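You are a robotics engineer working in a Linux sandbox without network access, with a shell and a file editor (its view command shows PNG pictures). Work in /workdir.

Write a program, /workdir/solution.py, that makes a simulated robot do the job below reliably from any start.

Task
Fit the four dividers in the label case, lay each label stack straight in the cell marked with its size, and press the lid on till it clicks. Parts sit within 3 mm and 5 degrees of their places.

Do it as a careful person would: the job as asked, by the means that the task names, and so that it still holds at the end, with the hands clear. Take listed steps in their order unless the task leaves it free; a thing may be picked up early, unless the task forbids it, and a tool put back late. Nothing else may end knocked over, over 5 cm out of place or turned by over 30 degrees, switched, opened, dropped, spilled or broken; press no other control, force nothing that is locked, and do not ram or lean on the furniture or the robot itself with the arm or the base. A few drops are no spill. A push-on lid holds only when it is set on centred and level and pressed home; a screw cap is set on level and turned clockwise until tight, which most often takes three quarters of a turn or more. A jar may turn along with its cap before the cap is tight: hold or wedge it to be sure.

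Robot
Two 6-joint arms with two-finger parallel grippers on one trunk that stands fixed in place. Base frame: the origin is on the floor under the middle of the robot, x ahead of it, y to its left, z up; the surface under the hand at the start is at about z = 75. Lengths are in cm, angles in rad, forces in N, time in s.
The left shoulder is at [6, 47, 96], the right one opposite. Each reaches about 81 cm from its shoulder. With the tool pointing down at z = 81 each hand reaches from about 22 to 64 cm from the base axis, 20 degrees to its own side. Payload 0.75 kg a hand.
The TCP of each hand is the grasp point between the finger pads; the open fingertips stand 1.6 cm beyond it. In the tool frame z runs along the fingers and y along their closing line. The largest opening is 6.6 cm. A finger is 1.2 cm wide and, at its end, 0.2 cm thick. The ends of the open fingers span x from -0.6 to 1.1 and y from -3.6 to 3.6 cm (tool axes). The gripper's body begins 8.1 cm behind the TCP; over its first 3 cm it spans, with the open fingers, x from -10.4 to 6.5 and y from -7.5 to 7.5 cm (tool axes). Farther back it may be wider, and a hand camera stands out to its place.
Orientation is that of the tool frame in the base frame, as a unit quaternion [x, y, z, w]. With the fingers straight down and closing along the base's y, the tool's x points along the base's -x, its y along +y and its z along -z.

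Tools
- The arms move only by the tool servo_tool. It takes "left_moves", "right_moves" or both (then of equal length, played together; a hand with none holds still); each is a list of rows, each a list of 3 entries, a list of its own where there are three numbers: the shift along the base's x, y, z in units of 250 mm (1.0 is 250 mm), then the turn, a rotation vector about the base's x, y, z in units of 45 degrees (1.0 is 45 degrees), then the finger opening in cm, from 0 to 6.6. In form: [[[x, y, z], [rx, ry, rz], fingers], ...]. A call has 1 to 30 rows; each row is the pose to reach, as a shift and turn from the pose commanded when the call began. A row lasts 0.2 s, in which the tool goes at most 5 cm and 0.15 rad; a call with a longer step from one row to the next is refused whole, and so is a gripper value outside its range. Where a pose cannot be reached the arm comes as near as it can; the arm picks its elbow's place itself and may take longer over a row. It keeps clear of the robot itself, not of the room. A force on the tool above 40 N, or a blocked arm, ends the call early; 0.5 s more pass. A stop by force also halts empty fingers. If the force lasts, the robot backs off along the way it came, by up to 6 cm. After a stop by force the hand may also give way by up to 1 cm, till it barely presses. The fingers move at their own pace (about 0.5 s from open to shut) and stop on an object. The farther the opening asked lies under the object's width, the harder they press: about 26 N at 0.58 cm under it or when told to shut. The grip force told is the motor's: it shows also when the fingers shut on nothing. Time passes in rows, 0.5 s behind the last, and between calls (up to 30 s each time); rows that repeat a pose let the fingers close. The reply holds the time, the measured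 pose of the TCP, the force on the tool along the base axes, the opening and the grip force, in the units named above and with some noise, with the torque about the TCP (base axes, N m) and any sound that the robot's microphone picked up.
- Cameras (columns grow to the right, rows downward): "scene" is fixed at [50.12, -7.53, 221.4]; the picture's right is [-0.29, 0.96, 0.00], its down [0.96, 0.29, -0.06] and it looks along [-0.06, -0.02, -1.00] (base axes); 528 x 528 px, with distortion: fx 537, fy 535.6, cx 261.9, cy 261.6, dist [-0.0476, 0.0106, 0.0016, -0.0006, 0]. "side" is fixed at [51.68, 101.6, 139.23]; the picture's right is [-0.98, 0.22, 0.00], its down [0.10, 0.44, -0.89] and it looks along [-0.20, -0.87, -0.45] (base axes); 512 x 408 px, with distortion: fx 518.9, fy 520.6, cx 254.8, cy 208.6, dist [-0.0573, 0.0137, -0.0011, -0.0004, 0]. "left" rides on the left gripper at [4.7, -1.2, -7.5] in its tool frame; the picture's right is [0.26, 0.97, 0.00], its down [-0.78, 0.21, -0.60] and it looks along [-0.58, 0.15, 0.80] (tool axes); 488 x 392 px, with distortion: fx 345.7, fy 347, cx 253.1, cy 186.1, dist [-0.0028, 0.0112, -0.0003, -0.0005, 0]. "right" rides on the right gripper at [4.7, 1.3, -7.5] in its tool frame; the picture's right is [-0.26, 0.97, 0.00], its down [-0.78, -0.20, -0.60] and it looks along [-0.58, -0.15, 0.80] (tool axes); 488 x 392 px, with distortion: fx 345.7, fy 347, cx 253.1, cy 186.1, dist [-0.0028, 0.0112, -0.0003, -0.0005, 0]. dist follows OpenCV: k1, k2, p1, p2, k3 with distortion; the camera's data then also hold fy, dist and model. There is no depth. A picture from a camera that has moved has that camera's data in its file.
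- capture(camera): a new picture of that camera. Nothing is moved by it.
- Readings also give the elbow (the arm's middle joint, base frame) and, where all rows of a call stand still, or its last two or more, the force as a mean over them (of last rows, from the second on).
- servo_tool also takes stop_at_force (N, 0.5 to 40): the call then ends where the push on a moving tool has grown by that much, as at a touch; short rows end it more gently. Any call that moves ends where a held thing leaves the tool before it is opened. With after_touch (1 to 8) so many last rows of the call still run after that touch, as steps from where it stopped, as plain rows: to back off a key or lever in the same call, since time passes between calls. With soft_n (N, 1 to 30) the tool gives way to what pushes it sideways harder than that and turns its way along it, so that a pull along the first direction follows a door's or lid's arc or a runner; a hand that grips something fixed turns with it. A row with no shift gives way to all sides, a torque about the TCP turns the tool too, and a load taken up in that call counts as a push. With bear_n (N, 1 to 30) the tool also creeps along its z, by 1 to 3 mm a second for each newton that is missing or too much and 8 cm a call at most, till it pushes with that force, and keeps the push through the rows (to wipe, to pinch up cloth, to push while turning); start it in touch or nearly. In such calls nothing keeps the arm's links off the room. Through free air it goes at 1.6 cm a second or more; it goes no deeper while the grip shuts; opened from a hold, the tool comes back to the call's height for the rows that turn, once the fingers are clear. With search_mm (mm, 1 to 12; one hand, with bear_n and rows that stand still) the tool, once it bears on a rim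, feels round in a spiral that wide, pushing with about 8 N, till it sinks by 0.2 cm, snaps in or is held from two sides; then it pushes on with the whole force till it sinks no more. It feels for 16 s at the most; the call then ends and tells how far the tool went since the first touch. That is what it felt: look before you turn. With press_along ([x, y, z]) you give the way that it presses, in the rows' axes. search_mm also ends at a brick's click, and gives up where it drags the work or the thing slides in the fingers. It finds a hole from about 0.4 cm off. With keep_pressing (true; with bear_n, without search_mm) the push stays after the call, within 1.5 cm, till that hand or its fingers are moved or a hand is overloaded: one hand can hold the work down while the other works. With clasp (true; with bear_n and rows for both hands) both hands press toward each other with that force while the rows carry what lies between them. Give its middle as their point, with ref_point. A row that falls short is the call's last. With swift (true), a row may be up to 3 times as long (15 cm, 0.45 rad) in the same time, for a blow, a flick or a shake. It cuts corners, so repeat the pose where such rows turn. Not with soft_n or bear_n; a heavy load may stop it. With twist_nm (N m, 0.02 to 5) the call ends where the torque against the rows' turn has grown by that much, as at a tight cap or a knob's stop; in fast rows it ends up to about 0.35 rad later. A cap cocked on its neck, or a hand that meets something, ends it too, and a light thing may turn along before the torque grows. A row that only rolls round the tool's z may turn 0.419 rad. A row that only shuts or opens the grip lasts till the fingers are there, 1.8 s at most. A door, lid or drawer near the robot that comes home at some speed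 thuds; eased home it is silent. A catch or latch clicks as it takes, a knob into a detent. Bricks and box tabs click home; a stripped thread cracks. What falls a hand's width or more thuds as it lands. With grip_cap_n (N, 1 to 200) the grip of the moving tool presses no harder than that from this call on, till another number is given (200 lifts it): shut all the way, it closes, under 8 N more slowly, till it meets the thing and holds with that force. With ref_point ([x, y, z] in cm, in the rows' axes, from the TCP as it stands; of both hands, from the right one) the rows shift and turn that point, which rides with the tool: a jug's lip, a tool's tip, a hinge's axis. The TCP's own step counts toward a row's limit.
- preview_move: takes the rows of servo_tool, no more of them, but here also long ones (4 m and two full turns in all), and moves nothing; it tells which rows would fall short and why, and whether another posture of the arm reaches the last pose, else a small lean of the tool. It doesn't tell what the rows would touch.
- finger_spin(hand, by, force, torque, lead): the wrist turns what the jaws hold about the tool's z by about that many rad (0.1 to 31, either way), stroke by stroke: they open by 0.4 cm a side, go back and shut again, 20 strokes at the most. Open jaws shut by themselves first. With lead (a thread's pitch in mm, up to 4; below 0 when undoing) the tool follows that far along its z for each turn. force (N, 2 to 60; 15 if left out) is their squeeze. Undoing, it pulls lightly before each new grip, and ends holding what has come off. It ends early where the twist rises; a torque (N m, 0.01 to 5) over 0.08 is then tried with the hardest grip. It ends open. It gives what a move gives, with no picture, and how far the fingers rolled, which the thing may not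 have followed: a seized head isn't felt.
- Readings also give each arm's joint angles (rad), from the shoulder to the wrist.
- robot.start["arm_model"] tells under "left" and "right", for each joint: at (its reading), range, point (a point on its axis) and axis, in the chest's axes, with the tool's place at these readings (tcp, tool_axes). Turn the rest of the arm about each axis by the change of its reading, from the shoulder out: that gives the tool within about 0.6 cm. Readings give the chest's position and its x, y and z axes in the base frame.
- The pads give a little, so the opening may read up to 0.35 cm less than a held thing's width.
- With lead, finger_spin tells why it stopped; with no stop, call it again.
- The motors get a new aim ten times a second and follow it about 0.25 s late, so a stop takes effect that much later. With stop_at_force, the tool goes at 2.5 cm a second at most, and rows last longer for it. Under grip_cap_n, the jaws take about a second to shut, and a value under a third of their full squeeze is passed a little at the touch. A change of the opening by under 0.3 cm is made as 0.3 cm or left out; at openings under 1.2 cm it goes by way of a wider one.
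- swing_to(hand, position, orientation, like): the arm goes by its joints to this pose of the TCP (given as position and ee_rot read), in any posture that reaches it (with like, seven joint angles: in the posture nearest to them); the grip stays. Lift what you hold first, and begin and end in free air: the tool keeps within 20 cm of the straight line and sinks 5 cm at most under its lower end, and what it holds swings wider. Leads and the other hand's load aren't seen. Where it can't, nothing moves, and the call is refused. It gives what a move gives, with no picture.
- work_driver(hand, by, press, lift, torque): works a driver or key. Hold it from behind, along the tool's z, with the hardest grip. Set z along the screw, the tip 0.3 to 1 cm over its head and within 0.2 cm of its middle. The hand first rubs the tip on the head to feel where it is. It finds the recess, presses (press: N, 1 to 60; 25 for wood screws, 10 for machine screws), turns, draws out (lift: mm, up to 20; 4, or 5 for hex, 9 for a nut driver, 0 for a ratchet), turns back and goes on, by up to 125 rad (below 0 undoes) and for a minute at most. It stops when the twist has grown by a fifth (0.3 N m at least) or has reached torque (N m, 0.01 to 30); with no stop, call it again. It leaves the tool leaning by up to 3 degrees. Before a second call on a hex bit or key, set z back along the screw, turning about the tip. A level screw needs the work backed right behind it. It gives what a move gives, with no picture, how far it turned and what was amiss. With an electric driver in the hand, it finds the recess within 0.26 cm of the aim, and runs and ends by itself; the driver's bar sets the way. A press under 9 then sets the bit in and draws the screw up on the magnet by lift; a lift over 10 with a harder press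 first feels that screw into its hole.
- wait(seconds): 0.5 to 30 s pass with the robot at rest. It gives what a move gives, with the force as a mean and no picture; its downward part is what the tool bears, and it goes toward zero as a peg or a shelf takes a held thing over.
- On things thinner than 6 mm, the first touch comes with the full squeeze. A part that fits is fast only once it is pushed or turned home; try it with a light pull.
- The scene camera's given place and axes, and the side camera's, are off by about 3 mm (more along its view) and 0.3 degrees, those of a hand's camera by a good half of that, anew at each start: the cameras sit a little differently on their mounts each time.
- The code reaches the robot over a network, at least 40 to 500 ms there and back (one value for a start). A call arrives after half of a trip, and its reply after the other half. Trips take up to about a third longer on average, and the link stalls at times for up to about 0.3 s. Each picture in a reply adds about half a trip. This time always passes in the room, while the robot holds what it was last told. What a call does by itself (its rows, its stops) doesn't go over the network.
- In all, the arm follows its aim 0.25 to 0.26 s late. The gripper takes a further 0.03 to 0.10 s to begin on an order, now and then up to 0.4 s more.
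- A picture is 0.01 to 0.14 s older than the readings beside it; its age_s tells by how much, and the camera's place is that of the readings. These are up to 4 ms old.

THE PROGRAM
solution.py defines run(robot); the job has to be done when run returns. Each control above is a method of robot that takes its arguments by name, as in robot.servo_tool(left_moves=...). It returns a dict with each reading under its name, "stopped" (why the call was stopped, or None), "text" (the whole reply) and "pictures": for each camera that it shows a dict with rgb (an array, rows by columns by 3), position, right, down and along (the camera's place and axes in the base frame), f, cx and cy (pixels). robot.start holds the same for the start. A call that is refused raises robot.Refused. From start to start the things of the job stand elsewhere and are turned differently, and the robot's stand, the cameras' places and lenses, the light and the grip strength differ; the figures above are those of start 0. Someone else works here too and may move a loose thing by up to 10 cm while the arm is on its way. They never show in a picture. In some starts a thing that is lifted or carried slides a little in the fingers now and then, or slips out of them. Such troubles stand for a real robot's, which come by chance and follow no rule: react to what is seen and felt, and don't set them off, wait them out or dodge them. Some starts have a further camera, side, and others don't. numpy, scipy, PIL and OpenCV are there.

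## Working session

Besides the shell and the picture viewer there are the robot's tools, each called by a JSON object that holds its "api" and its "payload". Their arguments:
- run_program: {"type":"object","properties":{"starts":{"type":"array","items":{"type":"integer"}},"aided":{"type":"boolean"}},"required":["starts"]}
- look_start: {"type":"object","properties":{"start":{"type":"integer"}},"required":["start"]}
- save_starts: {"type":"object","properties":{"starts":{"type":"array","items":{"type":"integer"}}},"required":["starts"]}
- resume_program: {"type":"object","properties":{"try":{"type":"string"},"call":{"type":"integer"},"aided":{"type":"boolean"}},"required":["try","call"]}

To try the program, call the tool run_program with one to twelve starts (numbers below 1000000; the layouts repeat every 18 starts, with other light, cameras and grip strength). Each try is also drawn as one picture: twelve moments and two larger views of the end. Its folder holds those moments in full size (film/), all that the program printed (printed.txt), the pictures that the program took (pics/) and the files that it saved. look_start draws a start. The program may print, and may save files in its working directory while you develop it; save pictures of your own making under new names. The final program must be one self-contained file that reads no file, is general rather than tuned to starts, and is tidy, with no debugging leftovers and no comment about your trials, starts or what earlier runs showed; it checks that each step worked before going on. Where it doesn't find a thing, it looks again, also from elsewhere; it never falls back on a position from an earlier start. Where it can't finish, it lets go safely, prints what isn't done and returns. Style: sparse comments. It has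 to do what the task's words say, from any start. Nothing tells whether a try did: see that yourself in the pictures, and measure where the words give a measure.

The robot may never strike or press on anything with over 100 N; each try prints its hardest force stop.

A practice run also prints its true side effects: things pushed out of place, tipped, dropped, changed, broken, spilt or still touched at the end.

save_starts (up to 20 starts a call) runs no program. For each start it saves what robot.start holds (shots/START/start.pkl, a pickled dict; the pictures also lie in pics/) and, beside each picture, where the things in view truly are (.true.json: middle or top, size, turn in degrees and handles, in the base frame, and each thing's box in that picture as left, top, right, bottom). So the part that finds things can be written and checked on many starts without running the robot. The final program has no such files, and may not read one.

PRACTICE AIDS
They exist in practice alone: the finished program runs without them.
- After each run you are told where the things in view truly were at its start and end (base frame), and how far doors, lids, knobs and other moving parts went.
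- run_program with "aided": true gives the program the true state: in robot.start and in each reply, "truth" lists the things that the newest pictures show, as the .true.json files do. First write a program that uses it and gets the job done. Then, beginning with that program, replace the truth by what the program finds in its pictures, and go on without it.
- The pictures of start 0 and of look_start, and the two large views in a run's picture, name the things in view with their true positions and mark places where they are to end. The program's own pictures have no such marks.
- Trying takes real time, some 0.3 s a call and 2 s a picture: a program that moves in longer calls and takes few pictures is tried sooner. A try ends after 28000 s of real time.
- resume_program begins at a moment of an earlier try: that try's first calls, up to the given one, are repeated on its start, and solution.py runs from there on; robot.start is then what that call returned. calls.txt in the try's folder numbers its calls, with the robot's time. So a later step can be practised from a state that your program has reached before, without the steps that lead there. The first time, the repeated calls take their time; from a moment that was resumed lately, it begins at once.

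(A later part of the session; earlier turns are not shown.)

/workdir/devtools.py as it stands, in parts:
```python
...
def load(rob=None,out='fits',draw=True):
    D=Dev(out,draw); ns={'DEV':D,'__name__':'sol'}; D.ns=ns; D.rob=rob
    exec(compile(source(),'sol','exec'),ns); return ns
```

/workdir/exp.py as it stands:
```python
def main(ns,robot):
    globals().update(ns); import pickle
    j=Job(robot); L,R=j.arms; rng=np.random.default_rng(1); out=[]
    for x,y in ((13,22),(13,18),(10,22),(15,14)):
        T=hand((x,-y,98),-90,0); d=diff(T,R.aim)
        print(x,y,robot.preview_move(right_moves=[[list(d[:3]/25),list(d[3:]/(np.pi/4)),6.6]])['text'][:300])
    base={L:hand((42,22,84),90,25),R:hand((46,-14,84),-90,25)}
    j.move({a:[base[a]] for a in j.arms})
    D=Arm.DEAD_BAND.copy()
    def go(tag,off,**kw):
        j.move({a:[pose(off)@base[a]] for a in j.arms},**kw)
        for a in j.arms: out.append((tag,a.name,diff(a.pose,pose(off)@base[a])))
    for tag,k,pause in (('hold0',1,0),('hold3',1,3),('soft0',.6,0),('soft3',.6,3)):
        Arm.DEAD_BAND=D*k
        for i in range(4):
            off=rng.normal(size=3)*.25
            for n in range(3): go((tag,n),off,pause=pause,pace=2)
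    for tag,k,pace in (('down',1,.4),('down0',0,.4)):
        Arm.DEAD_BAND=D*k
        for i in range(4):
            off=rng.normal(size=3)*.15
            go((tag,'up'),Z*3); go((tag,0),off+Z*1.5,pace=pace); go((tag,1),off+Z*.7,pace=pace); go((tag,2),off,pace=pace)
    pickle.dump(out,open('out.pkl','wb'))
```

```bash
cd /workdir && cat src/c_world.py
```

```text
# ---------------------------------------------------------------- what is where

class Body:
    """A pose in a parent body, or in the base frame, with its place in the world's filter."""

    def __init__(self, world, name, shape=None, parent=None, local=None):
        self.world, self.name, self.shape, self.parent, self.local = world, name, shape, parent, local
        self.slot = world.enter(self)

    @property
    def pose(self):
        return self.parent.pose @ self.local if self.parent else self.local

    def put(self, T, sigma, parent=None):
        self.parent, self.local = parent, inv(parent.pose) @ T if parent else T
        self.world.loosen(self.slot, sigma, keep=0)

    def loosen(self, sigma):
        self.world.loosen(self.slot, sigma)

    def nudge(self, x):
        if self.local is not None:
            self.local = self.local @ twist(x[self.slot])

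    def motions(self):
        """For each part of the state that moves the body: slot, centre of turning and the twist it causes."""
        T = self.pose
        return [(self.slot, T[:3, 3], np.kron(np.eye(2), T[:3, :3]))] + (self.parent.motions() if self.parent else [])


class Sighting:
    """The edge points of some bodies that a view should show."""

    def __init__(self, view, bodies, solids):
        eye, parts = view.eye(), []
        for k, body in enumerate(bodies):
            shape, T = body.shape, body.pose
            to_eye = unit(apply(inv(T), eye[:3, 3]) - shape.point)
            shown = ((to_eye * shape.seen).sum(1) > 0.05) | ~shape.seen.any(1)
            shown &= ((to_eye * shape.unseen).sum(1) < 0) | ~shape.unseen.any(1)
            points = apply(T, shape.point)
            uv, depth = view.project(points), apply(inv(eye), points)[:, 2]
            step = 0.02 * view.focal[0] / np.maximum(depth, 1)
            along, out = (view.project(apply(T, shape.point + 0.02 * d)) - uv for d in (shape.along, shape.out))
            normal = unit(along)[:, ::-1] * (-1, 1)
            side = (out * normal).sum(1)
            shown &= (depth > 2) & view.free(uv) & (np.linalg.norm(along, axis=1) > 0.2 * step) & (abs(side) > 0.1 * step)
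            shown[shown] = ~self.hidden(eye[:3, 3], points[shown], solids)
            columns = (np.full(len(uv), k), shape.point, uv, normal * np.sign(side)[:, None], shape.inner, shape.outer, shape.weight)
            parts.append([column[shown] for column in columns])
        self.bodies = bodies
        self.owner, self.point, self.uv, self.normal, self.inner, self.outer, self.weight = map(np.concatenate, zip(*parts))

    @staticmethod
    def hidden(eye, points, solids):
        hit, distance = np.zeros(len(points), bool), np.linalg.norm(points - eye, axis=1)
        for T, size in solids:
            start = apply(inv(T), eye)
            ray = apply(inv(T), points) - start + 1e-9
            a, b = (-size / 2 - start) / ray, (size / 2 - start) / ray
            enter, leave = np.minimum(a, b).max(1), np.maximum(a, b).min(1)
            hit |= ((np.minimum(leave, 1) - enter) * distance > 0.08) & (leave > 0)
        return hit

    def points(self):
        poses = np.array([body.pose for body in self.bodies])[self.owner]
        return np.einsum('nij,nj->ni', poses[:, :3, :3], self.point) + poses[:, :3, 3]

    def jacobian(self, view, direction, size):
        """How the points move in the picture, along `direction`, with the state."""
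        points = self.points()
        uv = view.project(points)
        slope = np.stack([((view.project(points + 1e-3 * e) - uv) * direction).sum(1) / 1e-3 for e in (X, Y, Z)], 1)
        H = np.zeros((len(points), size))
        for body, share in [(view.camera, -np.ones(len(uv)))] + [(b, self.owner == k) for k, b in enumerate(self.bodies)]:
            for slot, centre, motion in body.motions():
                H[:, slot] += share[:, None] * (np.c_[slope, np.cross(points - centre, slope)] @ motion)
        return uv, H


class World:
    """A Kalman filter over the arms' errors, the cameras' mounts and the poses of all things."""

    def __init__(self):
        self.members, self.cov = [], np.zeros((0, 0))

    def enter(self, member):
        if member not in self.members:
            self.members.append(member)
        self.cov = np.pad(self.cov, (0, 6))
        return slice(len(self.cov) - 6, len(self.cov))

    def loosen(self, slot, sigma, keep=1.0):
        self.cov[slot] *= keep
        self.cov[:, slot] *= keep
        self.cov[slot, slot] += np.diag(np.square(sigma))

    def solids(self):
        return [(body.pose @ pose(centre), size) for body in self.members
                if isinstance(body, Body) and body.shape and body.local is not None for centre, size in body.shape.boxes]

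    def search(self, view, seen):
        """Where the edge points lie in the picture, within what is known of their places."""
        few = np.linspace(0, len(seen.uv) - 1, min(len(seen.uv), 150)).astype(int)
        points, weight = seen.points(), seen.weight[few]
        middle, arm = points.mean(0), seen.uv - seen.uv.mean(0)
        H = np.stack([seen.jacobian(view, e, len(self.cov))[1] for e in np.eye(2)], 1)
        shift = H.mean(0)
        roll = (arm[:, :1] * H[:, 1] - arm[:, 1:] * H[:, 0]).sum(0) / (arm ** 2).sum()
        reach = 2 * int(np.clip(1.5 * np.sqrt(np.linalg.eigvalsh(shift @ self.cov @ shift.T)[1]) + 2, 2, 40))
        stride = 3 / np.sqrt((arm ** 2).sum(1).mean())
        count = int(min(2.5 * np.sqrt(roll @ self.cov @ roll), 0.3) / stride + 0.5)
        best = -1, None
        for angle in stride * np.arange(-count, count + 1):
            uv = view.project((points - middle) @ turn(Z * angle).T + middle)
            score, offset = view.match(uv[few], seen.normal[few], tone(seen.outer[few]) - tone(seen.inner[few]), weight, reach)
            if score > best[0]:
                best = score, uv + offset
        return best[1]

    def fit(self, view, bodies, least=0.5):
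        """Corrects the state by the bodies' edges in the view, if enough of them are found."""
        before, size = [dict(vars(member)) for member in self.members], len(self.cov)
        x = np.zeros(size)

        def restore():
            for member, state in zip(self.members, before):
                vars(member).update(state)

        def solve(H, miss, weight):
            gain = np.eye(size) + (H.T * weight) @ H @ self.cov
            pull = np.linalg.solve(gain, (H.T * weight) @ (miss + H @ x))
            x[:] = self.cov @ pull
            restore()
            for member in self.members:
                member.nudge(x)
            return gain, x @ pull

        seen = Sighting(view, bodies, self.solids())
        if len(seen.uv) < 12:
            return False
        found = self.search(view, seen)
        for _ in range(2):
            (uv, across), (_, down) = (seen.jacobian(view, e, size) for e in np.eye(2))
            solve(np.r_[across, down], (found - uv).T.ravel(), 1 / len(uv))
        for reach in (6, 4, 2.5, 2):
            seen = Sighting(view, bodies, self.solids())
            if len(seen.uv) < 12:
                restore()
                return False
            offset, trust = view.find_edges(seen.uv, seen.normal, seen.outer - seen.inner, reach)
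            found = seen.uv + offset[:, None] * seen.normal
            for _ in range(3):
                uv, H = seen.jacobian(view, seen.normal, size)
                miss = ((found - uv) * seen.normal).sum(1)
                gain, surprise = solve(H, miss, trust / (1 + (3.5 * miss / reach) ** 2) ** 2)
        share = np.average((abs(miss) < 1.2) & (trust > 0.1), weights=seen.weight)
        DEV.fit(locals())  #DEV
        if share < least or surprise > 80:
            restore()
            return False
        cov = self.cov @ np.linalg.inv(gain)
        self.cov = (cov + cov.T) / 2
        return True


# ---------------------------------------------------------------- arms

DOWN = np.diag([-1.0, 1.0, -1.0])
TIP = np.array([0.3, 0, 1.75])
UPPER_ARM, FOREARM, HAND = np.array([5.97, 0, 29.98]), 30.0, 19.95
REACH = 58.3


def hand(tip, heading, tilt, lean=0.0):
    """Tool pose with the fingertips at `tip` and the wrist leaning by `tilt` toward `heading` and by `lean` to its left."""
    R = turn(Z * heading * DEG) @ turn(-X * lean * DEG) @ turn(Y * tilt * DEG) @ DOWN
    return pose(tip - R @ TIP, R)


class Arm:
    """Moves the true tool, as the filter knows it, and makes up for the joints' dead bands."""
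    DEAD_BAND = np.array([2.0, 10.0, 6.5, 3.0, 4.5, 2.0]) / 1000
    WOBBLE = spread(0.07, 0.25)

    def __init__(self, robot, world, name):
        self.robot, self.world, self.name, self.side = robot, world, name, 1 if name == 'left' else -1
        self.shoulder = np.array([6.0, 47.0 * self.side, 96.0])
        self.offset, self.wobble, self.slack = np.zeros((3, 6))
        self.offset_slot, self.wobble_slot = world.enter(self), world.enter(self)
        world.loosen(self.offset_slot, np.array([1.2, 1.0, 1.2, 3.0, 1.5, 2.5]) * DEG)
        world.loosen(self.wobble_slot, self.WOBBLE)
        along = unit(np.array([-0.5765, 0.1533 * self.side, 0.8025]))
        right = unit(np.cross(along, Z))
        self.camera = Body(world, 'camera', None, self, pose((4.7, -1.25 * self.side, -7.5), np.c_[right, np.cross(along, right), along]))
        self.camera.loosen(spread(0.17, 0.15))
        self.fingers = Body(world, 'fingers', None, self, pose())
        self.read(robot.start)
        self.aim, self.opening = self.forward(self.q)[0], 6.6

    def forward(self, q):
        """Tool pose and Jacobian at these joint angles."""
        R, p, axes = np.eye(3), self.shoulder, []
        roll = -self.side * Z
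        for angle, axis, link in zip(q, (roll, Y, Y, roll, Y, roll), (NONE, UPPER_ARM, FOREARM * Z, NONE, NONE, HAND * Z)):
            axes.append((p, R @ axis))
            R = R @ cv2.Rodrigues(axis * angle)[0]
            p = p + R @ link
        at, axis = np.swapaxes(axes, 0, 1)
        return pose(p, R), np.c_[np.cross(axis, p - at), axis].T

    def joints(self, T):
        """Joint angles for a tool pose, elbow up."""
        x, y, z = apply(T, -HAND * Z) - self.shoulder
        upper, span = np.linalg.norm(UPPER_ARM), np.linalg.norm((x, y, z))
        bend = np.arccos(np.clip((span ** 2 - upper ** 2 - FOREARM ** 2) / (2 * upper * FOREARM), -1, 1))
        pitch = np.arctan2(np.hypot(x, y), z) - np.arctan2(FOREARM * np.sin(bend), upper + FOREARM * np.cos(bend))
        bearing, kink = np.arctan2(y, x), np.arctan2(UPPER_ARM[0], UPPER_ARM[2])
        wrist = (turn(Z * bearing) @ turn(Y * (pitch + bend))).T @ T[:3, :3]
        a, b, c = Rotation.from_matrix(wrist).as_euler('ZYZ')
        return np.array([-self.side * bearing, pitch - kink, bend + kink, -self.side * a, b, -self.side * c])

    def stretch(self, T):
        """Distance of the wrist from the shoulder."""
        return np.linalg.norm(apply(T, -HAND * Z) - self.shoulder)

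    def reaches(self, T, margin=0.0):
        q = self.joints(T) - self.offset
        return self.stretch(T) < REACH - margin and q[1] < 1.15 and 0.25 < q[4] < 2.1 and abs(q[5]) < 2.95 - 0.05 * margin

    def within_reach(self, T):
        """T, drawn toward the shoulder as far as need be."""
        toward = unit((self.shoulder - apply(T, -HAND * Z)) * (1, 1, 0))
        return pose(toward * 1.03 * max(0, self.stretch(T) - REACH + 0.3)) @ T

    def read(self, reply):
        told = pose(reply[self.name + '_position'], Rotation.from_quat(reply[self.name + '_ee_rot']).as_matrix())
        self.q = self.joints(told)
        self.gap, self.force = reply[self.name + '_finger_gap'], np.array(reply[self.name + '_force'])
        self.nudge(np.zeros(len(self.world.cov)))

    def nudge(self, x):
        self.offset, self.wobble = self.offset + x[self.offset_slot], self.wobble + x[self.wobble_slot]
        T, self.jacobian = self.forward(self.q + self.offset)
        self.pose = shifted(T, self.wobble)

    def motions(self):
        return [(self.offset_slot, self.pose[:3, 3], self.jacobian), (self.wobble_slot, self.pose[:3, 3], np.eye(6))]

    def plan(self, targets, pace):
        """Poses to command on the way through the targets: straight over short ways, by the joints over long ones."""
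        way = diff(targets[-1], self.pose)
        keep = np.exp(-np.linalg.norm(way[:3]) / 10 - np.linalg.norm(way[3:]) / 0.4)
        self.world.loosen(self.wobble_slot, self.WOBBLE * np.sqrt(1.03 - keep ** 2), keep)
        self.wobble = self.wobble * keep
        path = [self.q + self.offset]
        for target in targets:
            first, last = path[-1], self.joints(shifted(target, -self.wobble))
            start = self.forward(first)[0]
            way = diff(self.forward(last)[0], start)
            angle = max(np.linalg.norm(way[3:]), abs(last - first)[5] - abs(last - first)[3])
            count = int(1.2 * max(np.linalg.norm(way[:3]) / pace, angle / min(0.135, pace / 8))) + 1
            straight = np.linalg.norm(way[:2]) < 6 and angle < 0.5
            for f in np.interp(np.arange(1, count + 1) / count, (0, 0.7, 1), (0, 0.84, 1)):
                path.append(self.joints(shifted(start, way * f)) if straight else first + (last - first) * f)
        aims = [self.aim]
        for before, q in zip(path, path[1:]):
            self.slack = np.clip(self.slack + (q - before) / 0.001, -1, 1)
            way = diff(self.forward(q - self.offset + self.DEAD_BAND * self.slack)[0], aims[-1])
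            count = int(max(np.linalg.norm(way[:3]) / 4.95, np.linalg.norm(way[3:]) / 0.149)) + 1
            aims += [shifted(aims[-1], way * (k + 1) / count) for k in range(count)]
        return aims[1:]

    def row(self, aim):
        way = diff(aim, self.aim)
        return [list(way[:3] / 25), list(way[3:] / (np.pi / 4)), self.opening]

    def anchor(self):
        """In free air, the arm's rest shows where its command lies."""
        self.aim = self.forward(self.q + self.DEAD_BAND * self.slack)[0]
```

```bash
cd /workdir && cat src/d_job.py; cat devtools.py; cat solution.py; cat replay.py; cat exp1.py
```

```text
# ---------------------------------------------------------------- the job

RESTING = np.array([1, 1, 0.02, 0.003, 0.003, 1])


def on_table(shift, angle):
    return np.array([shift, shift, 0.02, 0.1 * DEG, 0.1 * DEG, angle * DEG])


class Job:
    def __init__(self, robot):
        self.robot, self.world = robot, World()
        self.left, self.right = self.arms = [Arm(robot, self.world, name) for name in ('left', 'right')]
        self.case = Body(self.world, 'case', case_shape())
        self.lid = Body(self.world, 'lid', lid_shape())
        self.stacks = [Body(self.world, size, stack_shape(colour)) for size, (colour, _) in SIZES.items()]
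        self.dividers = [Body(self.world, 'long divider' if n == LONG else 'short divider', divider_shape(n)) for n in (LONG, SHORT) * 2]
        self.heard = ''

    # ---- moving

    def move(self, ways, pace=4.2, touching=False, pause=0, **options):
        """Takes each arm through its list of tool poses; tells why it stopped early, if it did."""
        aims = {arm: arm.plan(targets, pace) if targets else [arm.aim] for arm, targets in ways.items()}
        count = max(map(len, aims.values())) + pause
        aims = {arm: rows + rows[-1:] * (count - len(rows)) for arm, rows in aims.items()}
        for first in range(0, count, 30):
            moves = {arm.name + '_moves': [arm.row(aim) for aim in rows[first:first + 30]] for arm, rows in aims.items()}
            reply = self.robot.servo_tool(**moves, **options)
            self.heard = reply['text']
            for arm in self.arms:
                arm.read(reply)
            for arm, rows in aims.items():
                arm.aim = rows[first:first + 30][-1]
            if reply['stopped']:
                break
        DEV.move(locals())  #DEV
        if reply['stopped'] or not touching:
            for arm in ways:
                arm.anchor()
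        return reply['stopped']

    def go(self, arm, *targets, **options):
        stopped = self.move({arm: targets}, **options)
        if stopped:
            raise Trouble(f'the {arm.name} arm was stopped: {stopped}')

    def settle(self, arm, target, shift=0.07, angle=0.4, tries=4, pace=2.0):
        for _ in range(tries):
            miss = diff(target, arm.pose)
            if np.linalg.norm(miss[:3]) < shift and np.linalg.norm(miss[3:]) < angle * DEG:
                break
            self.go(arm, target, pace=pace)

    def grip(self, arm, opening, **options):
        arm.opening = opening
        self.go(arm, touching=True, pause=1, **options)

    def over(self, arm, target, height=TABLE + 11):
        """A way to the target that crosses the things at a safe height."""
        if np.linalg.norm(diff(target, arm.pose)[:2]) < 2:
            return [target]
        return [raised(T, height - T[2, 3]) for T in (arm.pose, target) if T[2, 3] < height - 0.5] + [target]

    def home(self, arm):
        return hand((23, 27 * arm.side, 96), 90 * arm.side, 10)

    # ---- looking

    def view(self, arm, calibrate=False):
        view = View(self.robot.capture(camera=arm.name)['pictures'][arm.name], arm.camera)
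        if calibrate:
            arm.fingers.shape = fingers_shape(arm.gap)
            self.world.fit(view, [arm.fingers], least=0.4)
        for other in self.arms:
            view.cover(other.pose, finger_hulls(other.gap) + (BODY_HULLS if other is not arm else []))
        return view

    def spot(self, view, bodies, least=0.5):
        """Fits things that stand on their own, allowing for a push since they were last seen."""
        for sigma in (on_table(0.05, 0.2), on_table(0.7, 3)):
            for body in bodies:
                if not body.parent:
                    body.loosen(sigma)
            if self.world.fit(view, bodies, least):
                return True
        return False

    def aim_camera(self, arm, point, bearing, elevation, distance):
        """Tool pose whose camera sees the point from that side, just ahead of the open fingers."""
        away = turn(Z * bearing * DEG) @ turn(-Y * elevation * DEG) @ X
        right = turn(Z * bearing * DEG) @ -Y
        R = np.c_[right, np.cross(-away, right), -away] @ turn(-X * 7 * DEG)
        return pose(point + distance * away, R) @ inv(arm.camera.local)

    def survey(self, bodies):
        """Finds things anew in the scene camera's picture, with the arms out of its way."""
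        self.move({arm: self.over(arm, self.home(arm)) for arm in self.arms})
        view = View(self.robot.capture(camera='scene')['pictures']['scene'])
        yaws = np.arange(-30, 31, 3) * DEG
        if self.case in bodies:
            plan = Plan(view, TABLE + CASE_FLOOR)
            score, xy, yaw = plan.best(*plan.scores(self.case.shape.sketch, yaws))
            self.case.put(flat(*xy, TABLE, yaw), on_table(0.5, 2))
            DEV.say('case', score, xy, yaw / DEG)  #DEV
        if self.lid in bodies:
            plan = Plan(view, TRAY_FLOOR + HANDLE[2] - 0.5)
            scores, turns = plan.scores(self.lid.shape.sketch, yaws)
            score, xy, yaw = plan.best(scores * plan.plain(10), turns)
            self.lid.put(flat(*xy, TRAY_FLOOR, yaw), on_table(0.6, 3))
            DEV.say('lid', score, xy, yaw / DEG)  #DEV
        rack = [(divider, (1.5 - k) * RACK_PITCH) for k, divider in enumerate(self.dividers) if divider in bodies]
        if rack:
            plan = Plan(view, TRAY_FLOOR + 0.6 * HIGH)
            sketch = [(x, y + at, w, h, colour) for divider, at in rack for x, y, w, h, colour in divider.shape.sketch]
            scores, turns = plan.scores(sketch, yaws / 1.5)
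            score, xy, yaw = plan.best(scores * plan.plain(10), turns)
            for divider, at in rack:
                divider.put(flat(*xy, TRAY_FLOOR, yaw) @ pose(at * Y), on_table(0.45, 1.5))
            DEV.say('rack', score, xy, yaw / DEG)  #DEV
        stacks = [stack for stack in self.stacks if stack in bodies]
        if stacks:
            self.find_stacks(Plan(view, TRAY_FLOOR + STACK[2] - 0.2), stacks)

    def find_stacks(self, plan, stacks):
        hue = cv2.blur(plan.map, (9, 9))[..., 1:]
        hue -= np.median(hue[(abs(hue).max(2) < 0.2) & plan.plain(2)], 0)
        light = tone(plan.rgb).max(2)
        ends = cv2.erode(cv2.blur(light, (1, 7)), np.ones((1, 3)))
        ends = np.maximum(np.roll(ends, 8, 1), np.roll(ends, -8, 1))
        banded = cv2.dilate(np.clip((cv2.blur(light, (9, 7)) - ends) / 0.3, 0, 1), np.ones((3, 3)))
        banded *= (abs((plan.xy - self.case.pose[:2, 3]) @ self.case.pose[:2, :2]) > CASE[:2] / 2).any(2)
        maps = []
        for stack in stacks:
            scores, turns = plan.scores(stack.shape.sketch, np.arange(-18, 19, 6) * DEG)
            want = 0.62 * plan.channels(SIZES[stack.name][0])[1:]
            maps.append((scores * banded / (1 + ((hue - want) ** 2).sum(2) / (0.12 + 0.25 * np.linalg.norm(want)) ** 2), turns))
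        near = np.linalg.norm(plan.xy - np.median([plan.best(*m)[1] for m in maps], 0), axis=2) < 24
        for stack, (scores, turns) in zip(stacks, maps):
            score, xy, yaw = plan.best(scores * near, turns)
            stack.put(flat(*xy, TRAY_FLOOR, yaw), on_table(0.5, 5))
            DEV.say(stack.name, score, xy, yaw / DEG)  #DEV

    def calibrate(self):
        centre = self.case.pose[:3, 3]
        tray = np.mean([stack.pose[:3, 3] for stack in self.stacks], 0)
        for (right, left), heading, tilt in (((centre + (0, 1, 12), tray + (0, -1, 13)), 90, 33), ((centre + (-6, 3, 8), tray + (-6, -3, 9)), 35, 10)):
            self.move({self.right: self.over(self.right, self.right.within_reach(hand(right, -heading, tilt))),
                       self.left: self.over(self.left, self.left.within_reach(hand(left, heading, tilt)))})
            self.spot(self.view(self.right, calibrate=True), [self.case])
            self.spot(self.view(self.left, calibrate=True), self.stacks)

    def watch_pose(self, bearing):
        return self.left.within_reach(self.aim_camera(self.left, apply(self.case.pose, 2 * Z), bearing, 38, 30))
import numpy as np, cv2, pickle, os, time, gzip
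np.set_printoptions(precision=2,suppress=True,linewidth=200)
PARTS=['a_base','b_see','c_world','d_job','e_steps']
def source(dev=True):
    s=''.join(open(f'/workdir/src/{p}.py').read() for p in PARTS if os.path.exists(f'/workdir/src/{p}.py'))
    if not dev: s=''.join(l for l in s.splitlines(True) if not l.rstrip().endswith('#DEV'))
    return s
class Dev:
    def __init__(s,out='fits',draw=True): s.n=0; s.k=0; s.out=out; s.draw=draw; s.ns=None; s.quiet=False; s.pic=0; os.makedirs(out,exist_ok=True)
    def say(s,*a): print(*[np.round(x,2) if isinstance(x,(float,np.floating,np.ndarray)) else x for x in a],flush=True)
    def move(s,L):
        ns=s.ns; r=L['reply']
        if s.quiet and not r['stopped']: return
        for arm,t in L['ways'].items():
            e=ns['diff'](arm.pose,t[-1]) if t else np.zeros(6)
            print(f"  t{r['time']:.0f} c{s.rob.n} {arm.name[0]} n{L['count']}",np.round(arm.pose[:3,3],1),'err',np.round(e[:3]*10,1),np.round(e[3:]*57.3,1),'F',np.round(arm.force),'g',arm.gap,r['stopped'] or '',flush=True)
    def fit(s,L):
        view,seen=L['view'],L['seen']; good=(abs(L['miss'])<1.2)&(L['trust']>.1); ok=not(L['share']<L['least'] or L['surprise']>80)
        s.n+=1; names='+'.join(b.name[:5] for b in L['bodies']) if len(L['bodies'])<4 else f"{L['bodies'][0].name[:5]}+{len(L['bodies'])-1}"
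        rms=np.sqrt(np.mean(L['miss'][good]**2)) if good.any() else 9
        print(f"  fit{s.n} {view.camera.parent.name[0]} {names} n{len(good)} share {L['share']:.2f} rms {rms:.2f} sur {L['surprise']:.0f}",'' if ok else 'FAIL',flush=True)
        if s.draw:
            z=2; im=cv2.resize(((view.rgb/255)**.8*255).astype(np.uint8)[:,:,::-1],None,fx=z,fy=z,interpolation=cv2.INTER_CUBIC).copy()
            cv2.drawContours(im,cv2.findContours(cv2.resize(view.mask,None,fx=z,fy=z),cv2.RETR_LIST,cv2.CHAIN_APPROX_SIMPLE)[0],-1,(160,90,0),1)
            for u,g in zip(view.project(seen.points()),good): cv2.circle(im,tuple(np.round(((u+.5)*z-.5)*8).astype(int)),12,(0,255,0) if g else (0,0,255),-1,cv2.LINE_AA,3)
            cv2.imwrite(f'{s.out}/{s.n:03d}.jpg',im,[cv2.IMWRITE_JPEG_QUALITY,88])
class Recorder:
    def __init__(s,robot):
        s.robot=robot; s.start=robot.start; s.Refused=robot.Refused; s.f=open('tape.pkl','wb'); s.n=0; s.last=robot.start; s.put('start',{},robot.start)
    def put(s,name,kw,r):
        r=dict(r); r['pictures']={c:dict(p,rgb=cv2.imencode('.png',p['rgb'])[1]) for c,p in r.get('pictures',{}).items()}
        pickle.dump((name,kw,r),s.f); s.f.flush()
    def __getattr__(s,name):
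        def call(**kw):
            r=getattr(s.robot,name)(**kw); s.n+=1; s.last=r; s.put(name,kw,r); return r
        return call
def tape(path):
    out=[]
    with open(path+'/tape.pkl','rb') as f:
        while True:
            try: name,kw,r=pickle.load(f)
            except Exception: return out
            for p in r['pictures'].values(): p['rgb']=cv2.imdecode(p['rgb'],1)
            out.append((name,kw,r))
class End(BaseException): pass
class Replay:
    class Refused(Exception): pass
    def __init__(s,path): s.t=tape(path); s.start=s.last=s.t[0][2]; s.n=0
    def __getattr__(s,name):
        def call(**kw):
            if s.n+1>=len(s.t): raise End('tape end')
            n,k,r=s.t[s.n+1]
            if n!=name or k.get('camera')!=kw.get('camera'): raise End(f'diverged at {s.n+1}: {name} {kw.get("camera")} vs {n} {k.get("camera")}')
            s.n+=1; s.last=r; return r
        return call
def load(rob=None,out='fits',draw=True):
    D=Dev(out,draw); ns={'DEV':D,'__name__':'sol'}; D.ns=ns; D.rob=rob
    exec(compile(source(),'sol','exec'),ns); return ns
import sys; sys.path.insert(0,'/workdir')
import devtools, contextlib, traceback
def run(robot):
    rob=devtools.Recorder(robot); ns=devtools.load(rob); e={}
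    with open('log.txt','w') as f, contextlib.redirect_stdout(f):
        try:
            exec(open('/workdir/exp.py').read(),e); e['main'](ns,rob)
        except Exception: traceback.print_exc(file=f)
import sys,devtools,shutil
def replay(path,exp,quiet=True,draw=True):
    shutil.rmtree('/workdir/viz/fits',ignore_errors=True)
    rob=devtools.Replay(path); ns=devtools.load(rob,'/workdir/viz/fits',draw); ns['DEV'].quiet=quiet; e={}
    try:
        if exp=='run': ns['run'](rob)
        else: exec(open(exp).read(),e); e['main'](ns,rob)
    except devtools.End as x: print(x)
    return ns,e
if __name__=='__main__': replay(sys.argv[1],sys.argv[2],len(sys.argv)<4)
def main(ns,robot):
    globals().update(ns)
    j=Job(robot); L,R=j.arms
    j.survey([j.case,j.lid]+j.stacks+j.dividers)
    j.calibrate()
    for a in j.arms: DEV.say(a.name,a.offset/DEG,a.camera.local[:3,3])
    rack=np.mean([d.pose[:3,3] for d in j.dividers],0)
    j.move({L:j.over(L,j.watch_pose(125)),R:j.over(R,R.within_reach(hand(rack+(-3,0,8),0,10)))})
    j.spot(j.view(L),[j.case]); j.spot(j.view(R),j.dividers)
    j.move({L:[j.watch_pose(90)],R:[R.within_reach(hand(rack+(0,0,9),-90,15))]})
    j.spot(j.view(L),[j.case]); j.spot(j.view(R),j.dividers)
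    c=j.lid.pose[:3,3]
    for d,h,t in (((0,0,14),-90,33),((0,7,10),-90,0),((-7,0,10),0,5),((0,0,5),-90,30)):
        j.go(R,R.within_reach(hand(c+d,h,t))); j.spot(j.view(R),[j.lid])
    for a in j.arms: DEV.say(a.name,a.offset/DEG,a.camera.local[:3,3])
    for b in [j.case,j.lid]+j.dividers+j.stacks: DEV.say(b.name,b.pose[:3,3],yaw_of(b.pose)/DEG)
    T=hand(c+(0,0,8),-90,20)
    for d in ((0,0,0),(0,0,-2),(.2,0,-2),(.2,.2,-2),(.2,.2,-1.8),(0,0,-3)):
        DEV.say('settle',d); j.settle(R,pose(d)@T,.04,.2,3)
```

View /workdir/start0/pics/000_side.png

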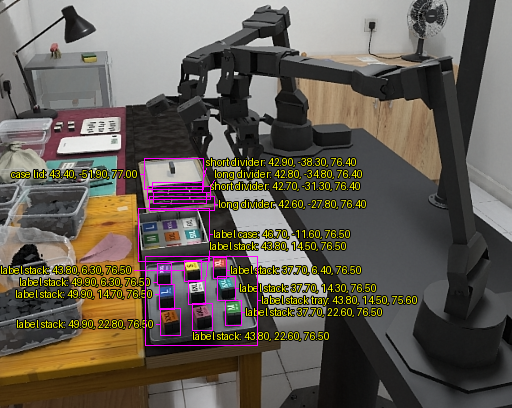

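View /workdir/start0/pics/000_scene.png

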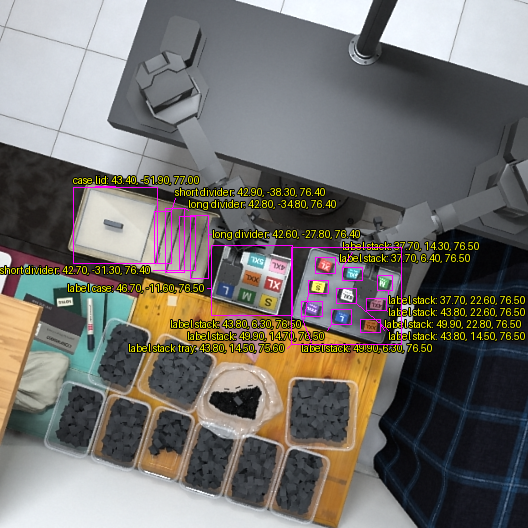

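```bash
cd /workdir && ls; ls runs; nproc; cat fake.py; cat sheet.py; cat shots/0/pics/*scene.true.json | head -c 3500; cat runs/006_start3/log.txt
```

```text
__pycache__
dev.py
devtools.py
exp.py
exp1.py
fake.py
kin.py
pics
plot.py
replay.py
runs
sheet.py
shots
solution.py
src
start0
t1.pkl
t1.py
t10.py
t11.py
t2.py
t3.py
t4.pkl
t4.py
t5.py
t6.py
t7.py
t8.py
t9.py
vis.py
viz
002_start1
003_start1
004_start10
004_start13
004_start2
004_start6
005_start2
005_start6
006_start11
006_start15
006_start3
006_start4
007_start11
007_start4
2
# dry run: perfect arms, start pictures only
import sys,pickle,devtools,numpy as np
from kin import *
class Fake:
    class Refused(Exception): pass
    def __init__(s,st):
        s.start=pickle.load(open(f'shots/{st}/start.pkl','rb')); s.r=dict(s.start); s.n=0
        s.T={h:readpose(s.start,h) for h in('left','right')}; s.q={h:q6(s.start,h) for h in s.T}; s.lo={h:np.ones(6)*9 for h in s.T}; s.hi={h:-np.ones(6)*9 for h in s.T}
    def capture(s,camera): return {'pictures':{camera:s.start['pictures'][camera]}}
    def servo_tool(s,**kw):
        for h in s.T:
            if h+'_moves' not in kw: continue
            T0=s.T[h]; assert len(kw[h+'_moves'])<=30
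            for p,w,g in kw[h+'_moves']:
                T=pose(Rot.from_rotvec(np.array(w)*np.pi/4).as_matrix()@T0[:3,:3],T0[:3,3]+np.array(p)*25); d=diff(T,s.T[h])
                assert np.linalg.norm(d[:3])<=5 and np.linalg.norm(d[3:])<=.15,d
                s.T[h]=T; s.q[h]=ik(h,T,s.q[h]); s.lo[h]=np.minimum(s.lo[h],s.q[h]); s.hi[h]=np.maximum(s.hi[h],s.q[h])
            s.r.update({h+'_position':T[:3,3],h+'_ee_rot':Rot.from_matrix(T[:3,:3]).as_quat(),h+'_joint angles':np.insert(s.q[h],2,0),h+'_finger_gap':g}); n=len(kw[h+'_moves'])
        s.r['time']+=.2*n+.7; s.r['stopped']=None; s.n+=1; return dict(s.r)
if __name__=='__main__':
    rob=Fake(int(sys.argv[1])); ns=devtools.load(rob,'viz/fits'); ns['DEV'].quiet=True; e={}
    exec(open(sys.argv[2]).read(),e); e['main'](ns,rob); print(rob.r['time'],rob.lo,rob.hi)
import sys, cv2, numpy as np
def sheet(files, out, cols=3, scale=1.0, gamma=1.0):
    ims=[]
    for f in files:
        im=cv2.imread(f) if isinstance(f,str) else f
        if gamma!=1: im=((im/255.)**gamma*255).astype(np.uint8)
        im=cv2.resize(im,None,fx=scale,fy=scale,interpolation=cv2.INTER_CUBIC if scale>=1 else cv2.INTER_AREA)
        if isinstance(f,str): cv2.putText(im,f.split('/')[-1][:-4],(3,14),0,0.45,(0,255,255),1)
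        ims.append(im)
    H=max(i.shape[0] for i in ims); W=max(i.shape[1] for i in ims)
    rows=(len(ims)+cols-1)//cols
    g=np.zeros((rows*H,cols*W,3),np.uint8)
    for k,i in enumerate(ims): g[k//cols*H:k//cols*H+i.shape[0],k%cols*W:k%cols*W+i.shape[1]]=i
    cv2.imwrite(out,g)
if __name__=='__main__':
    sheet(sys.argv[4:],sys.argv[1],int(sys.argv[2]),float(sys.argv[3]))
{"time_s": 0.0, "things": [{"name": "label case", "centre": [46.7, -11.6, 76.5], "size": [18.6, 15.6, 3.0], "yaw": -89.0, "tilt": 0, "foot_top_z": [75.0, 78.0], "box": [211, 245, 292, 315]}, {"name": "long divider", "centre": [42.6, -27.8, 76.4], "size": [17.9, 0.3, 2.0], "yaw": 2.0, "tilt": 0, "foot_top_z": [75.4, 77.4], "box": [190, 215, 208, 278]}, {"name": "short divider", "centre": [42.7, -31.3, 76.4], "size": [14.9, 0.3, 2.0], "yaw": 2.0, "tilt": 0, "foot_top_z": [75.4, 77.4], "box": [179, 216, 195, 270]}, {"name": "long divider", "centre": [42.8, -34.8, 76.4], "size": [17.9, 0.3, 2.0], "yaw": 2.0, "tilt": 0, "foot_top_z": [75.4, 77.4], "box": [165, 208, 184, 272]}, {"name": "short divider", "centre": [42.9, -38.3, 76.4], "size": [14.9, 0.3, 2.0], "yaw": 2.0, "tilt": 0, "foot_top_z": [75.4, 77.4], "box": [154, 211, 171, 263]}, {"name": "label stack", "centre": [43.8, 6.3, 76.5], "size": [4.8, 2.7, 2.3], "yaw": -86.0, "tilt": 0, "foot_top_z": [75.4, 77.7], "box": [308, 280, 328, 293]}, {"name": "label stack", "centre": [37.7, 22.6, 76.5], "size": [4.8, 2.7, 2.3], "yaw": -93.0, "tilt": 0, "foot_top_z": [75.4, 77.7], "box": [377, 275, 392, 290]}, {"name": "label stack", "centre": [49.9, 14.7, 76.5], "size": [4.8, 2.7, 2.3], "yaw": -92.0, "tilt": 0, "foot_top_z": [75.4, 77.7], "box": [331, 309, 351, 324]}, {"name": "label stack", "centre": [37.7, 6.4, 76.5], "size": [4.8, 2.7, 2.3], "yaw": -96.0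, "tilt": 0, "foot_top_z": [75.4, 77.7], "box": [315, 257, 335, 273]}, {"name": "label stack", "centre": [49.9, 22.8, 76.5], "size": [4.8, 2.7, 2.3], "yaw": -83.0, "tilt": 0, "foot_top_z": [75.4, 77.7], "box": [360, 319, 380, 332]}, {"name": "label stack", "centre": [49.9, 6.3, 76.5], "size": [4.8, 2.7, 2.3], "yaw": -94.0, "tilt": 0, "foot_top_z": [75.4, 77.7], "box": [301, 301, 322, 316]}, {"name": "label stack", "centre": [43.8, 22.6, 76.5], "size": [4.8, 2.7, 2.3], "yaw": -83.0, "tilt": 0, "foot_top_z": [75.4, 77.7], "box": [366, 298, 386, 310]}, {"name": "label stack", "centre": [37.7, 14.3, 76.5], "size": [4.8, 2.7, 2.3], "yaw": -85.0, "tilt": 0, "foot_top_z": [75.4, 77.7], "box": [342, 267, 362, 280]}, {"name": "label stack", "centre": [43.8, 14.5, 76.5], "size": [4.8, 2.7, 2.3], "yaw": -90.0, "tilt": 0, "foot_top_z": [75.4, 77.7], "box": [336, 288, 356, 303]}, {"name": "case lid", "centre": [43.4, -51.9, 77.0], "size": [19.3, 16.3, 3.3], "yaw": -88.0, "tilt": 0, "foot_top_z": [75.4, 78.7], "box": [73, 187, 157, 263]}, {"name": "label stack tray", "centre": [43.8, 14.5, 75.6], "size": [26.0, 20.0, 1.2], "yaw": -90.0, "tilt": 0, "foot_top_z": [75.0, 76.2], "box": [291, 247, 401, 344]}]}cat: runs/006_start3/log.txt: No such file or directory
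```

```bash
cd /workdir && ls runs/006_start3 runs/007_start4; cat runs/006_start3/printed.txt | head -70; cat exp.py; for s in $(seq 0 17); do python3 - <<EOF
import json,glob
t=json.load(open(glob.glob('/workdir/shots/$s/pics/*scene.true.json')[0]))['things']
d={}
for x in t: d.setdefault(x['name'],[]).append(x)
f=lambda n:(d[n][0]['centre'][:2],d[n][0]['yaw']) if n in d else None
print($s,'case',f('label case'),'tray',f('label stack tray'),'div',f('long divider'),'lid',f('case lid'))
EOF
done
```

```text
runs/006_start3:
calls.txt
film
film.png
fits
pics
printed.txt
solution.py
tape.pkl

runs/007_start4:
calls.txt
film
film.png
fits
log.txt
out.pkl
pics
printed.txt
solution.py
tape.pkl
  t4 c1 l n15 [22.9 27.6 98.1] err [-1.3  0.   4.4] [ 0.9 -0.6  0.1] F [ 4. -3.  1.] g 6.6 
  t4 c1 r n15 [ 23.  -27.7  97.9] err [-0.1 -0.5  2.3] [-1.2 -0.4 -0. ] F [4. 2. 1.] g 6.6 
case 0.73 [ 43.  -15.5] -6.0
lid 0.9 [ 43.   -55.75] 0.0
rack 0.22 [ 43.25 -37.25] 0.0
L 0.66 [48.    9.75] 6.0
M 0.42 [35.5  16.75] 6.0
S 0.76 [42.25  1.25] 6.0
XXXL 0.58 [48.25  1.25] -6.0
XXL 0.71 [47.5  17.25] 6.0
XL 0.6 [36.25  0.75] -6.0
6XL 0.63 [41.75  9.25] 6.0
5XL 0.67 [36.    8.75] 6.0
4XL 0.58 [41.5  17.25] 12.0
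  t9 c3 r n8 [ 42.8 -16.   87.7] err [-2.3 -2.7 -5.8] [-0.6  0.7  0. ] F [-5. -3.  2.] g 6.6 
  t9 c3 l n8 [41.7  9.5 89.1] err [-2.2  1.4 -6.4] [0.9 0.8 0. ] F [-3.  3.  2.] g 6.6 
  fit1 r finge n57 share 0.72 rms 0.33 sur 2 
  fit2 r case n583 share 0.95 rms 0.30 sur 4 
  fit3 l finge n58 share 0.70 rms 0.27 sur 2 
  fit4 l L+8 n477 share 0.89 rms 0.43 sur 5 
  t14 c6 r n10 [ 37.4 -12.7  84.8] err [-0.6  1.1  1.5] [0.8 0.9 0.1] F [0. 0. 2.] g 6.6 
  t14 c6 l n10 [36.5  6.7 86.1] err [ 1.   1.8 -0.1] [-0.2  1.3 -0.1] F [-5.  5. -0.] g 6.6 
  fit5 r finge n57 share 0.75 rms 0.19 sur 0 
  fit6 r case n508 share 1.00 rms 0.31 sur 6 
  fit7 l finge n58 share 0.77 rms 0.26 sur 0 
  fit8 l L+8 n440 share 0.81 rms 0.40 sur 8 
left [ 0.55 -0.47  0.56 -0.06 -0.11  2.62] [ 4.75 -1.17 -7.3 ]
right [-0.12  0.06 -0.3   0.45  2.76 -5.06] [ 4.75  1.06 -7.44]
  t19 c9 l n17 [33.4 -2.2 89.8] err [ 0.9  0.2 -7.6] [ 1.2  2.  -0.9] F [ 2. -5. -1.] g 6.6 
  t19 c9 r n17 [ 40.7 -37.2  85.3] err [-1.8  1.   2.3] [ 0.3  0.8 -0.1] F [ 1. -0.  2.] g 6.6 
  fit9 l case n585 share 0.98 rms 0.31 sur 4 
  fit10 r long +3 n454 share 0.79 rms 0.33 sur 3 
  t23 c12 l n14 [42.8  0.4 91. ] err [-0.4  0.1  4.2] [-0.6  1.2 -0.1] F [-4.  4. -1.] g 6.6 
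  t23 c12 r n14 [ 43.4 -37.8  85.8] err [ 1.9  1.5 -2.2] [-1.3  0.7  0.1] F [ 6.  1. -1.] g 6.6 
  fit11 l case n666 share 0.92 rms 0.29 sur 2 
  fit12 r long +3 n346 share 0.80 rms 0.38 sur 2 
  t25 c15 r n6 [ 43.  -57.   90.7] err [-0.4 -0.2  0.2] [ 0.6  0.2 -0.6] F [-4.  2.  1.] g 6.6 
  fit13 r lid n22 share 0.73 rms 0.09 sur 2 
  t27 c17 r n6 [ 43.  -48.9  87.2] err [0.3 1.2 0.5] [0.1 0.5 1. ] F [ 5. -0. -2.] g 6.6 
  fit14 r lid n60 share 0.86 rms 0.31 sur 3 
  t31 c19 r n16 [ 36.5 -55.7  87.4] err [0.4 0.  3.1] [ 1.8  0.7 -0.1] F [ 6. -1. -2.] g 6.6 
  fit15 r lid n111 share 0.80 rms 0.13 sur 2 
  t34 c21 r n15 [ 42.9 -56.7  81.6] err [-1.4  1.5 -1.4] [-0.7  1.6  0.4] F [-3.  2.  1.] g 6.6 
  fit16 r lid n45 share 0.80 rms 0.39 sur 1 
left [ 0.41 -0.48  0.58 -0.09  0.3   1.93] [ 4.74 -1.16 -7.31]
right [-0.76 -0.19  0.08  0.7   2.92 -5.75] [ 4.76  1.06 -7.43]
case [ 42.91 -16.09  75.02] -6.65
lid [ 42.65 -56.53  75.39] -0.17
long divider [ 43.05 -32.26  75.4 ] -0.21
short divider [ 42.93 -35.8   75.4 ] -0.26
long divider [ 43.09 -39.27  75.4 ] -0.27
short divider [ 42.95 -42.76  75.38] -0.34
L [48.    9.74 75.39] 1.68
M [35.47 17.06 75.4 ] -0.46
S [42.28  1.07 75.4 ] 5.89
XXXL [48.36  1.44 75.4 ] -1.91
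XXL [47.59 17.38 75.4 ] 3.46
XL [36.27  0.98 75.41] -3.76
6XL [41.93  9.35 75.41] 3.17
5XL [35.84  8.87 75.39] 7.34
4XL [41.55 17.38 75.4 ] 9.32
settle (0, 0, 0)
  t35 c23 r n2 [ 43.1 -56.6  84.8] err [ 1.3  0.7 -1.4] [ 0.2 -0.3 -0. ] F [ 5. -2. -2.] g 6.6 
  t36 c24 r n1 [ 42.9 -56.7  84.9] err [-1.4 -0.7 -0. ] [-0.2  0.5  0. ] F [ 2. -1. -4.] g 6.6 
  t37 c25 r n1 [ 43.1 -56.7  84.9] err [ 0.7 -0.9  0. ] [-0.1 -0.1 -0.1] F [ 5. -2. -2.] g 6.6 
settle (0, 0, -2)
  t38 c26 r n2 [ 43.1 -56.7  83.3] err [ 1.2 -0.5  3.2] [-0.2 -0.4 -0.2] F [-0.  0.  2.] g 6.6 
  t39 c27 r n1 [ 43.  -56.6  82.8] err [-0.4  0.5 -1.9] [0.2 0.  0.3] F [-0.  0.  2.] g 6.6 
  t40 c28 r n1 [ 42.9 -56.6  82.8] err [-0.8  0.4 -1.6] [0.2 0.  0.1] F [ 4. -1. -3.] g 6.6 
settle (0.2, 0, -2)
def main(ns,robot):
    globals().update(ns); import pickle
    j=Job(robot); L,R=j.arms; rng=np.random.default_rng(1); out=[]
    for x,y in ((13,22),(13,18),(10,22),(15,14)):
        T=hand((x,-y,98),-90,0); d=diff(T,R.aim)
        print(x,y,robot.preview_move(right_moves=[[list(d[:3]/25),list(d[3:]/(np.pi/4)),6.6]])['text'][:300])
    base={L:hand((42,22,84),90,25),R:hand((46,-14,84),-90,25)}
    j.move({a:[base[a]] for a in j.arms})
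    D=Arm.DEAD_BAND.copy()
    def go(tag,off,**kw):
        j.move({a:[pose(off)@base[a]] for a in j.arms},**kw)
        for a in j.arms: out.append((tag,a.name,diff(a.pose,pose(off)@base[a])))
    for tag,k,pause in (('hold0',1,0),('hold3',1,3),('soft0',.6,0),('soft3',.6,3)):
        Arm.DEAD_BAND=D*k
        for i in range(4):
            off=rng.normal(size=3)*.25
            for n in range(3): go((tag,n),off,pause=pause,pace=2)
    for tag,k,pace in (('down',1,.4),('down0',0,.4)):
        Arm.DEAD_BAND=D*k
        for i in range(4):
            off=rng.normal(size=3)*.15
            go((tag,'up'),Z*3); go((tag,0),off+Z*1.5,pace=pace); go((tag,1),off+Z*.7,pace=pace); go((tag,2),off,pace=pace)
    pickle.dump(out,open('out.pkl','wb'))
0 case ([46.7, -11.6], -89.0) tray ([43.8, 14.5], -90.0) div ([42.6, -27.8], 2.0) lid ([43.4, -51.9], -88.0)
1 case ([42.0, -5.1], -89.0) tray None div ([40.5, -21.4], -1.0) lid ([40.1, -45.5], -91.0)
2 case ([36.3, -11.4], -91.0) tray ([35.3, 13.7], -92.0) div ([33.3, -27.2], 4.0) lid ([35.2, -51.3], -86.0)
3 case ([43.6, -15.9], -96.0) tray ([42.5, 9.5], -87.0) div ([43.8, -32.1], 0.0) lid ([43.8, -56.2], -90.0)
4 case ([52.3, -11.8], -94.0) tray ([48.5, 14.0], -87.0) div ([50.7, -26.8], -1.0) lid ([50.4, -50.9], -91.0)
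5 case ([50.5, -6.0], -90.0) tray ([50.6, 18.7], -92.0) div ([51.2, -20.6], -1.0) lid ([50.9, -44.7], -91.0)
6 case ([41.8, -1.1], -91.0) tray ([43.6, 24.2], -95.0) div ([46.5, -17.1], -3.0) lid ([45.1, -41.2], -93.0)
7 case ([50.5, -15.3], -86.0) tray ([48.8, 9.5], -90.0) div ([49.1, -30.8], 1.0) lid ([49.6, -54.9], -89.0)
8 case ([42.8, -6.0], -88.0) tray ([39.0, 19.0], -93.0) div ([39.5, -21.7], -3.0) lid ([38.4, -45.7], -93.0)
9 case ([48.1, -23.0], -88.0) tray ([42.3, 4.6], -88.0) div ([45.5, -38.3], -2.0) lid ([44.5, -62.4], -92.0)
10 case ([45.4, -16.1], -89.0) tray ([41.7, 10.0], -90.0) div ([46.1, -32.0], -1.0) lid ([45.6, -56.1], -91.0)
11 case ([50.0, -11.8], -96.0) tray ([50.0, 13.9], -94.0) div ([49.4, -28.3], 1.0) lid ([49.9, -52.4], -89.0)
12 case ([41.6, -11.7], -88.0) tray ([40.3, 13.1], -89.0) div ([39.5, -27.2], 1.0) lid ([39.8, -51.3], -89.0)
13 case ([37.9, -6.8], -96.0) tray ([37.1, 20.0], -89.0) div ([37.6, -23.0], 2.0) lid ([38.4, -47.1], -88.0)
14 case ([52.0, -10.1], -88.0) tray ([48.5, 14.5], -94.0) div ([47.4, -27.3], 5.0) lid ([49.5, -51.3], -85.0)
15 case ([32.2, -1.0], -91.0) tray None div ([35.4, -16.1], 2.0) lid ([36.0, -40.2], -88.0)
16 case ([53.3, -11.3], -91.0) tray ([55.8, 14.3], -95.0) div ([52.7, -26.2], 0.0) lid ([52.7, -50.3], -90.0)
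17 case ([45.5, -21.4], -93.0) tray ([44.5, 4.8], -94.0) div ([46.3, -38.2], -7.0) lid ([43.3, -62.1], -97.0)
```

```bash
cd /workdir && python3 sheet.py viz/a.png 2 0.7 runs/006_start3/fits/009.jpg runs/006_start3/fits/010.jpg runs/006_start3/fits/012.jpg runs/006_start3/fits/015.jpg
```

```text
(no output)
```

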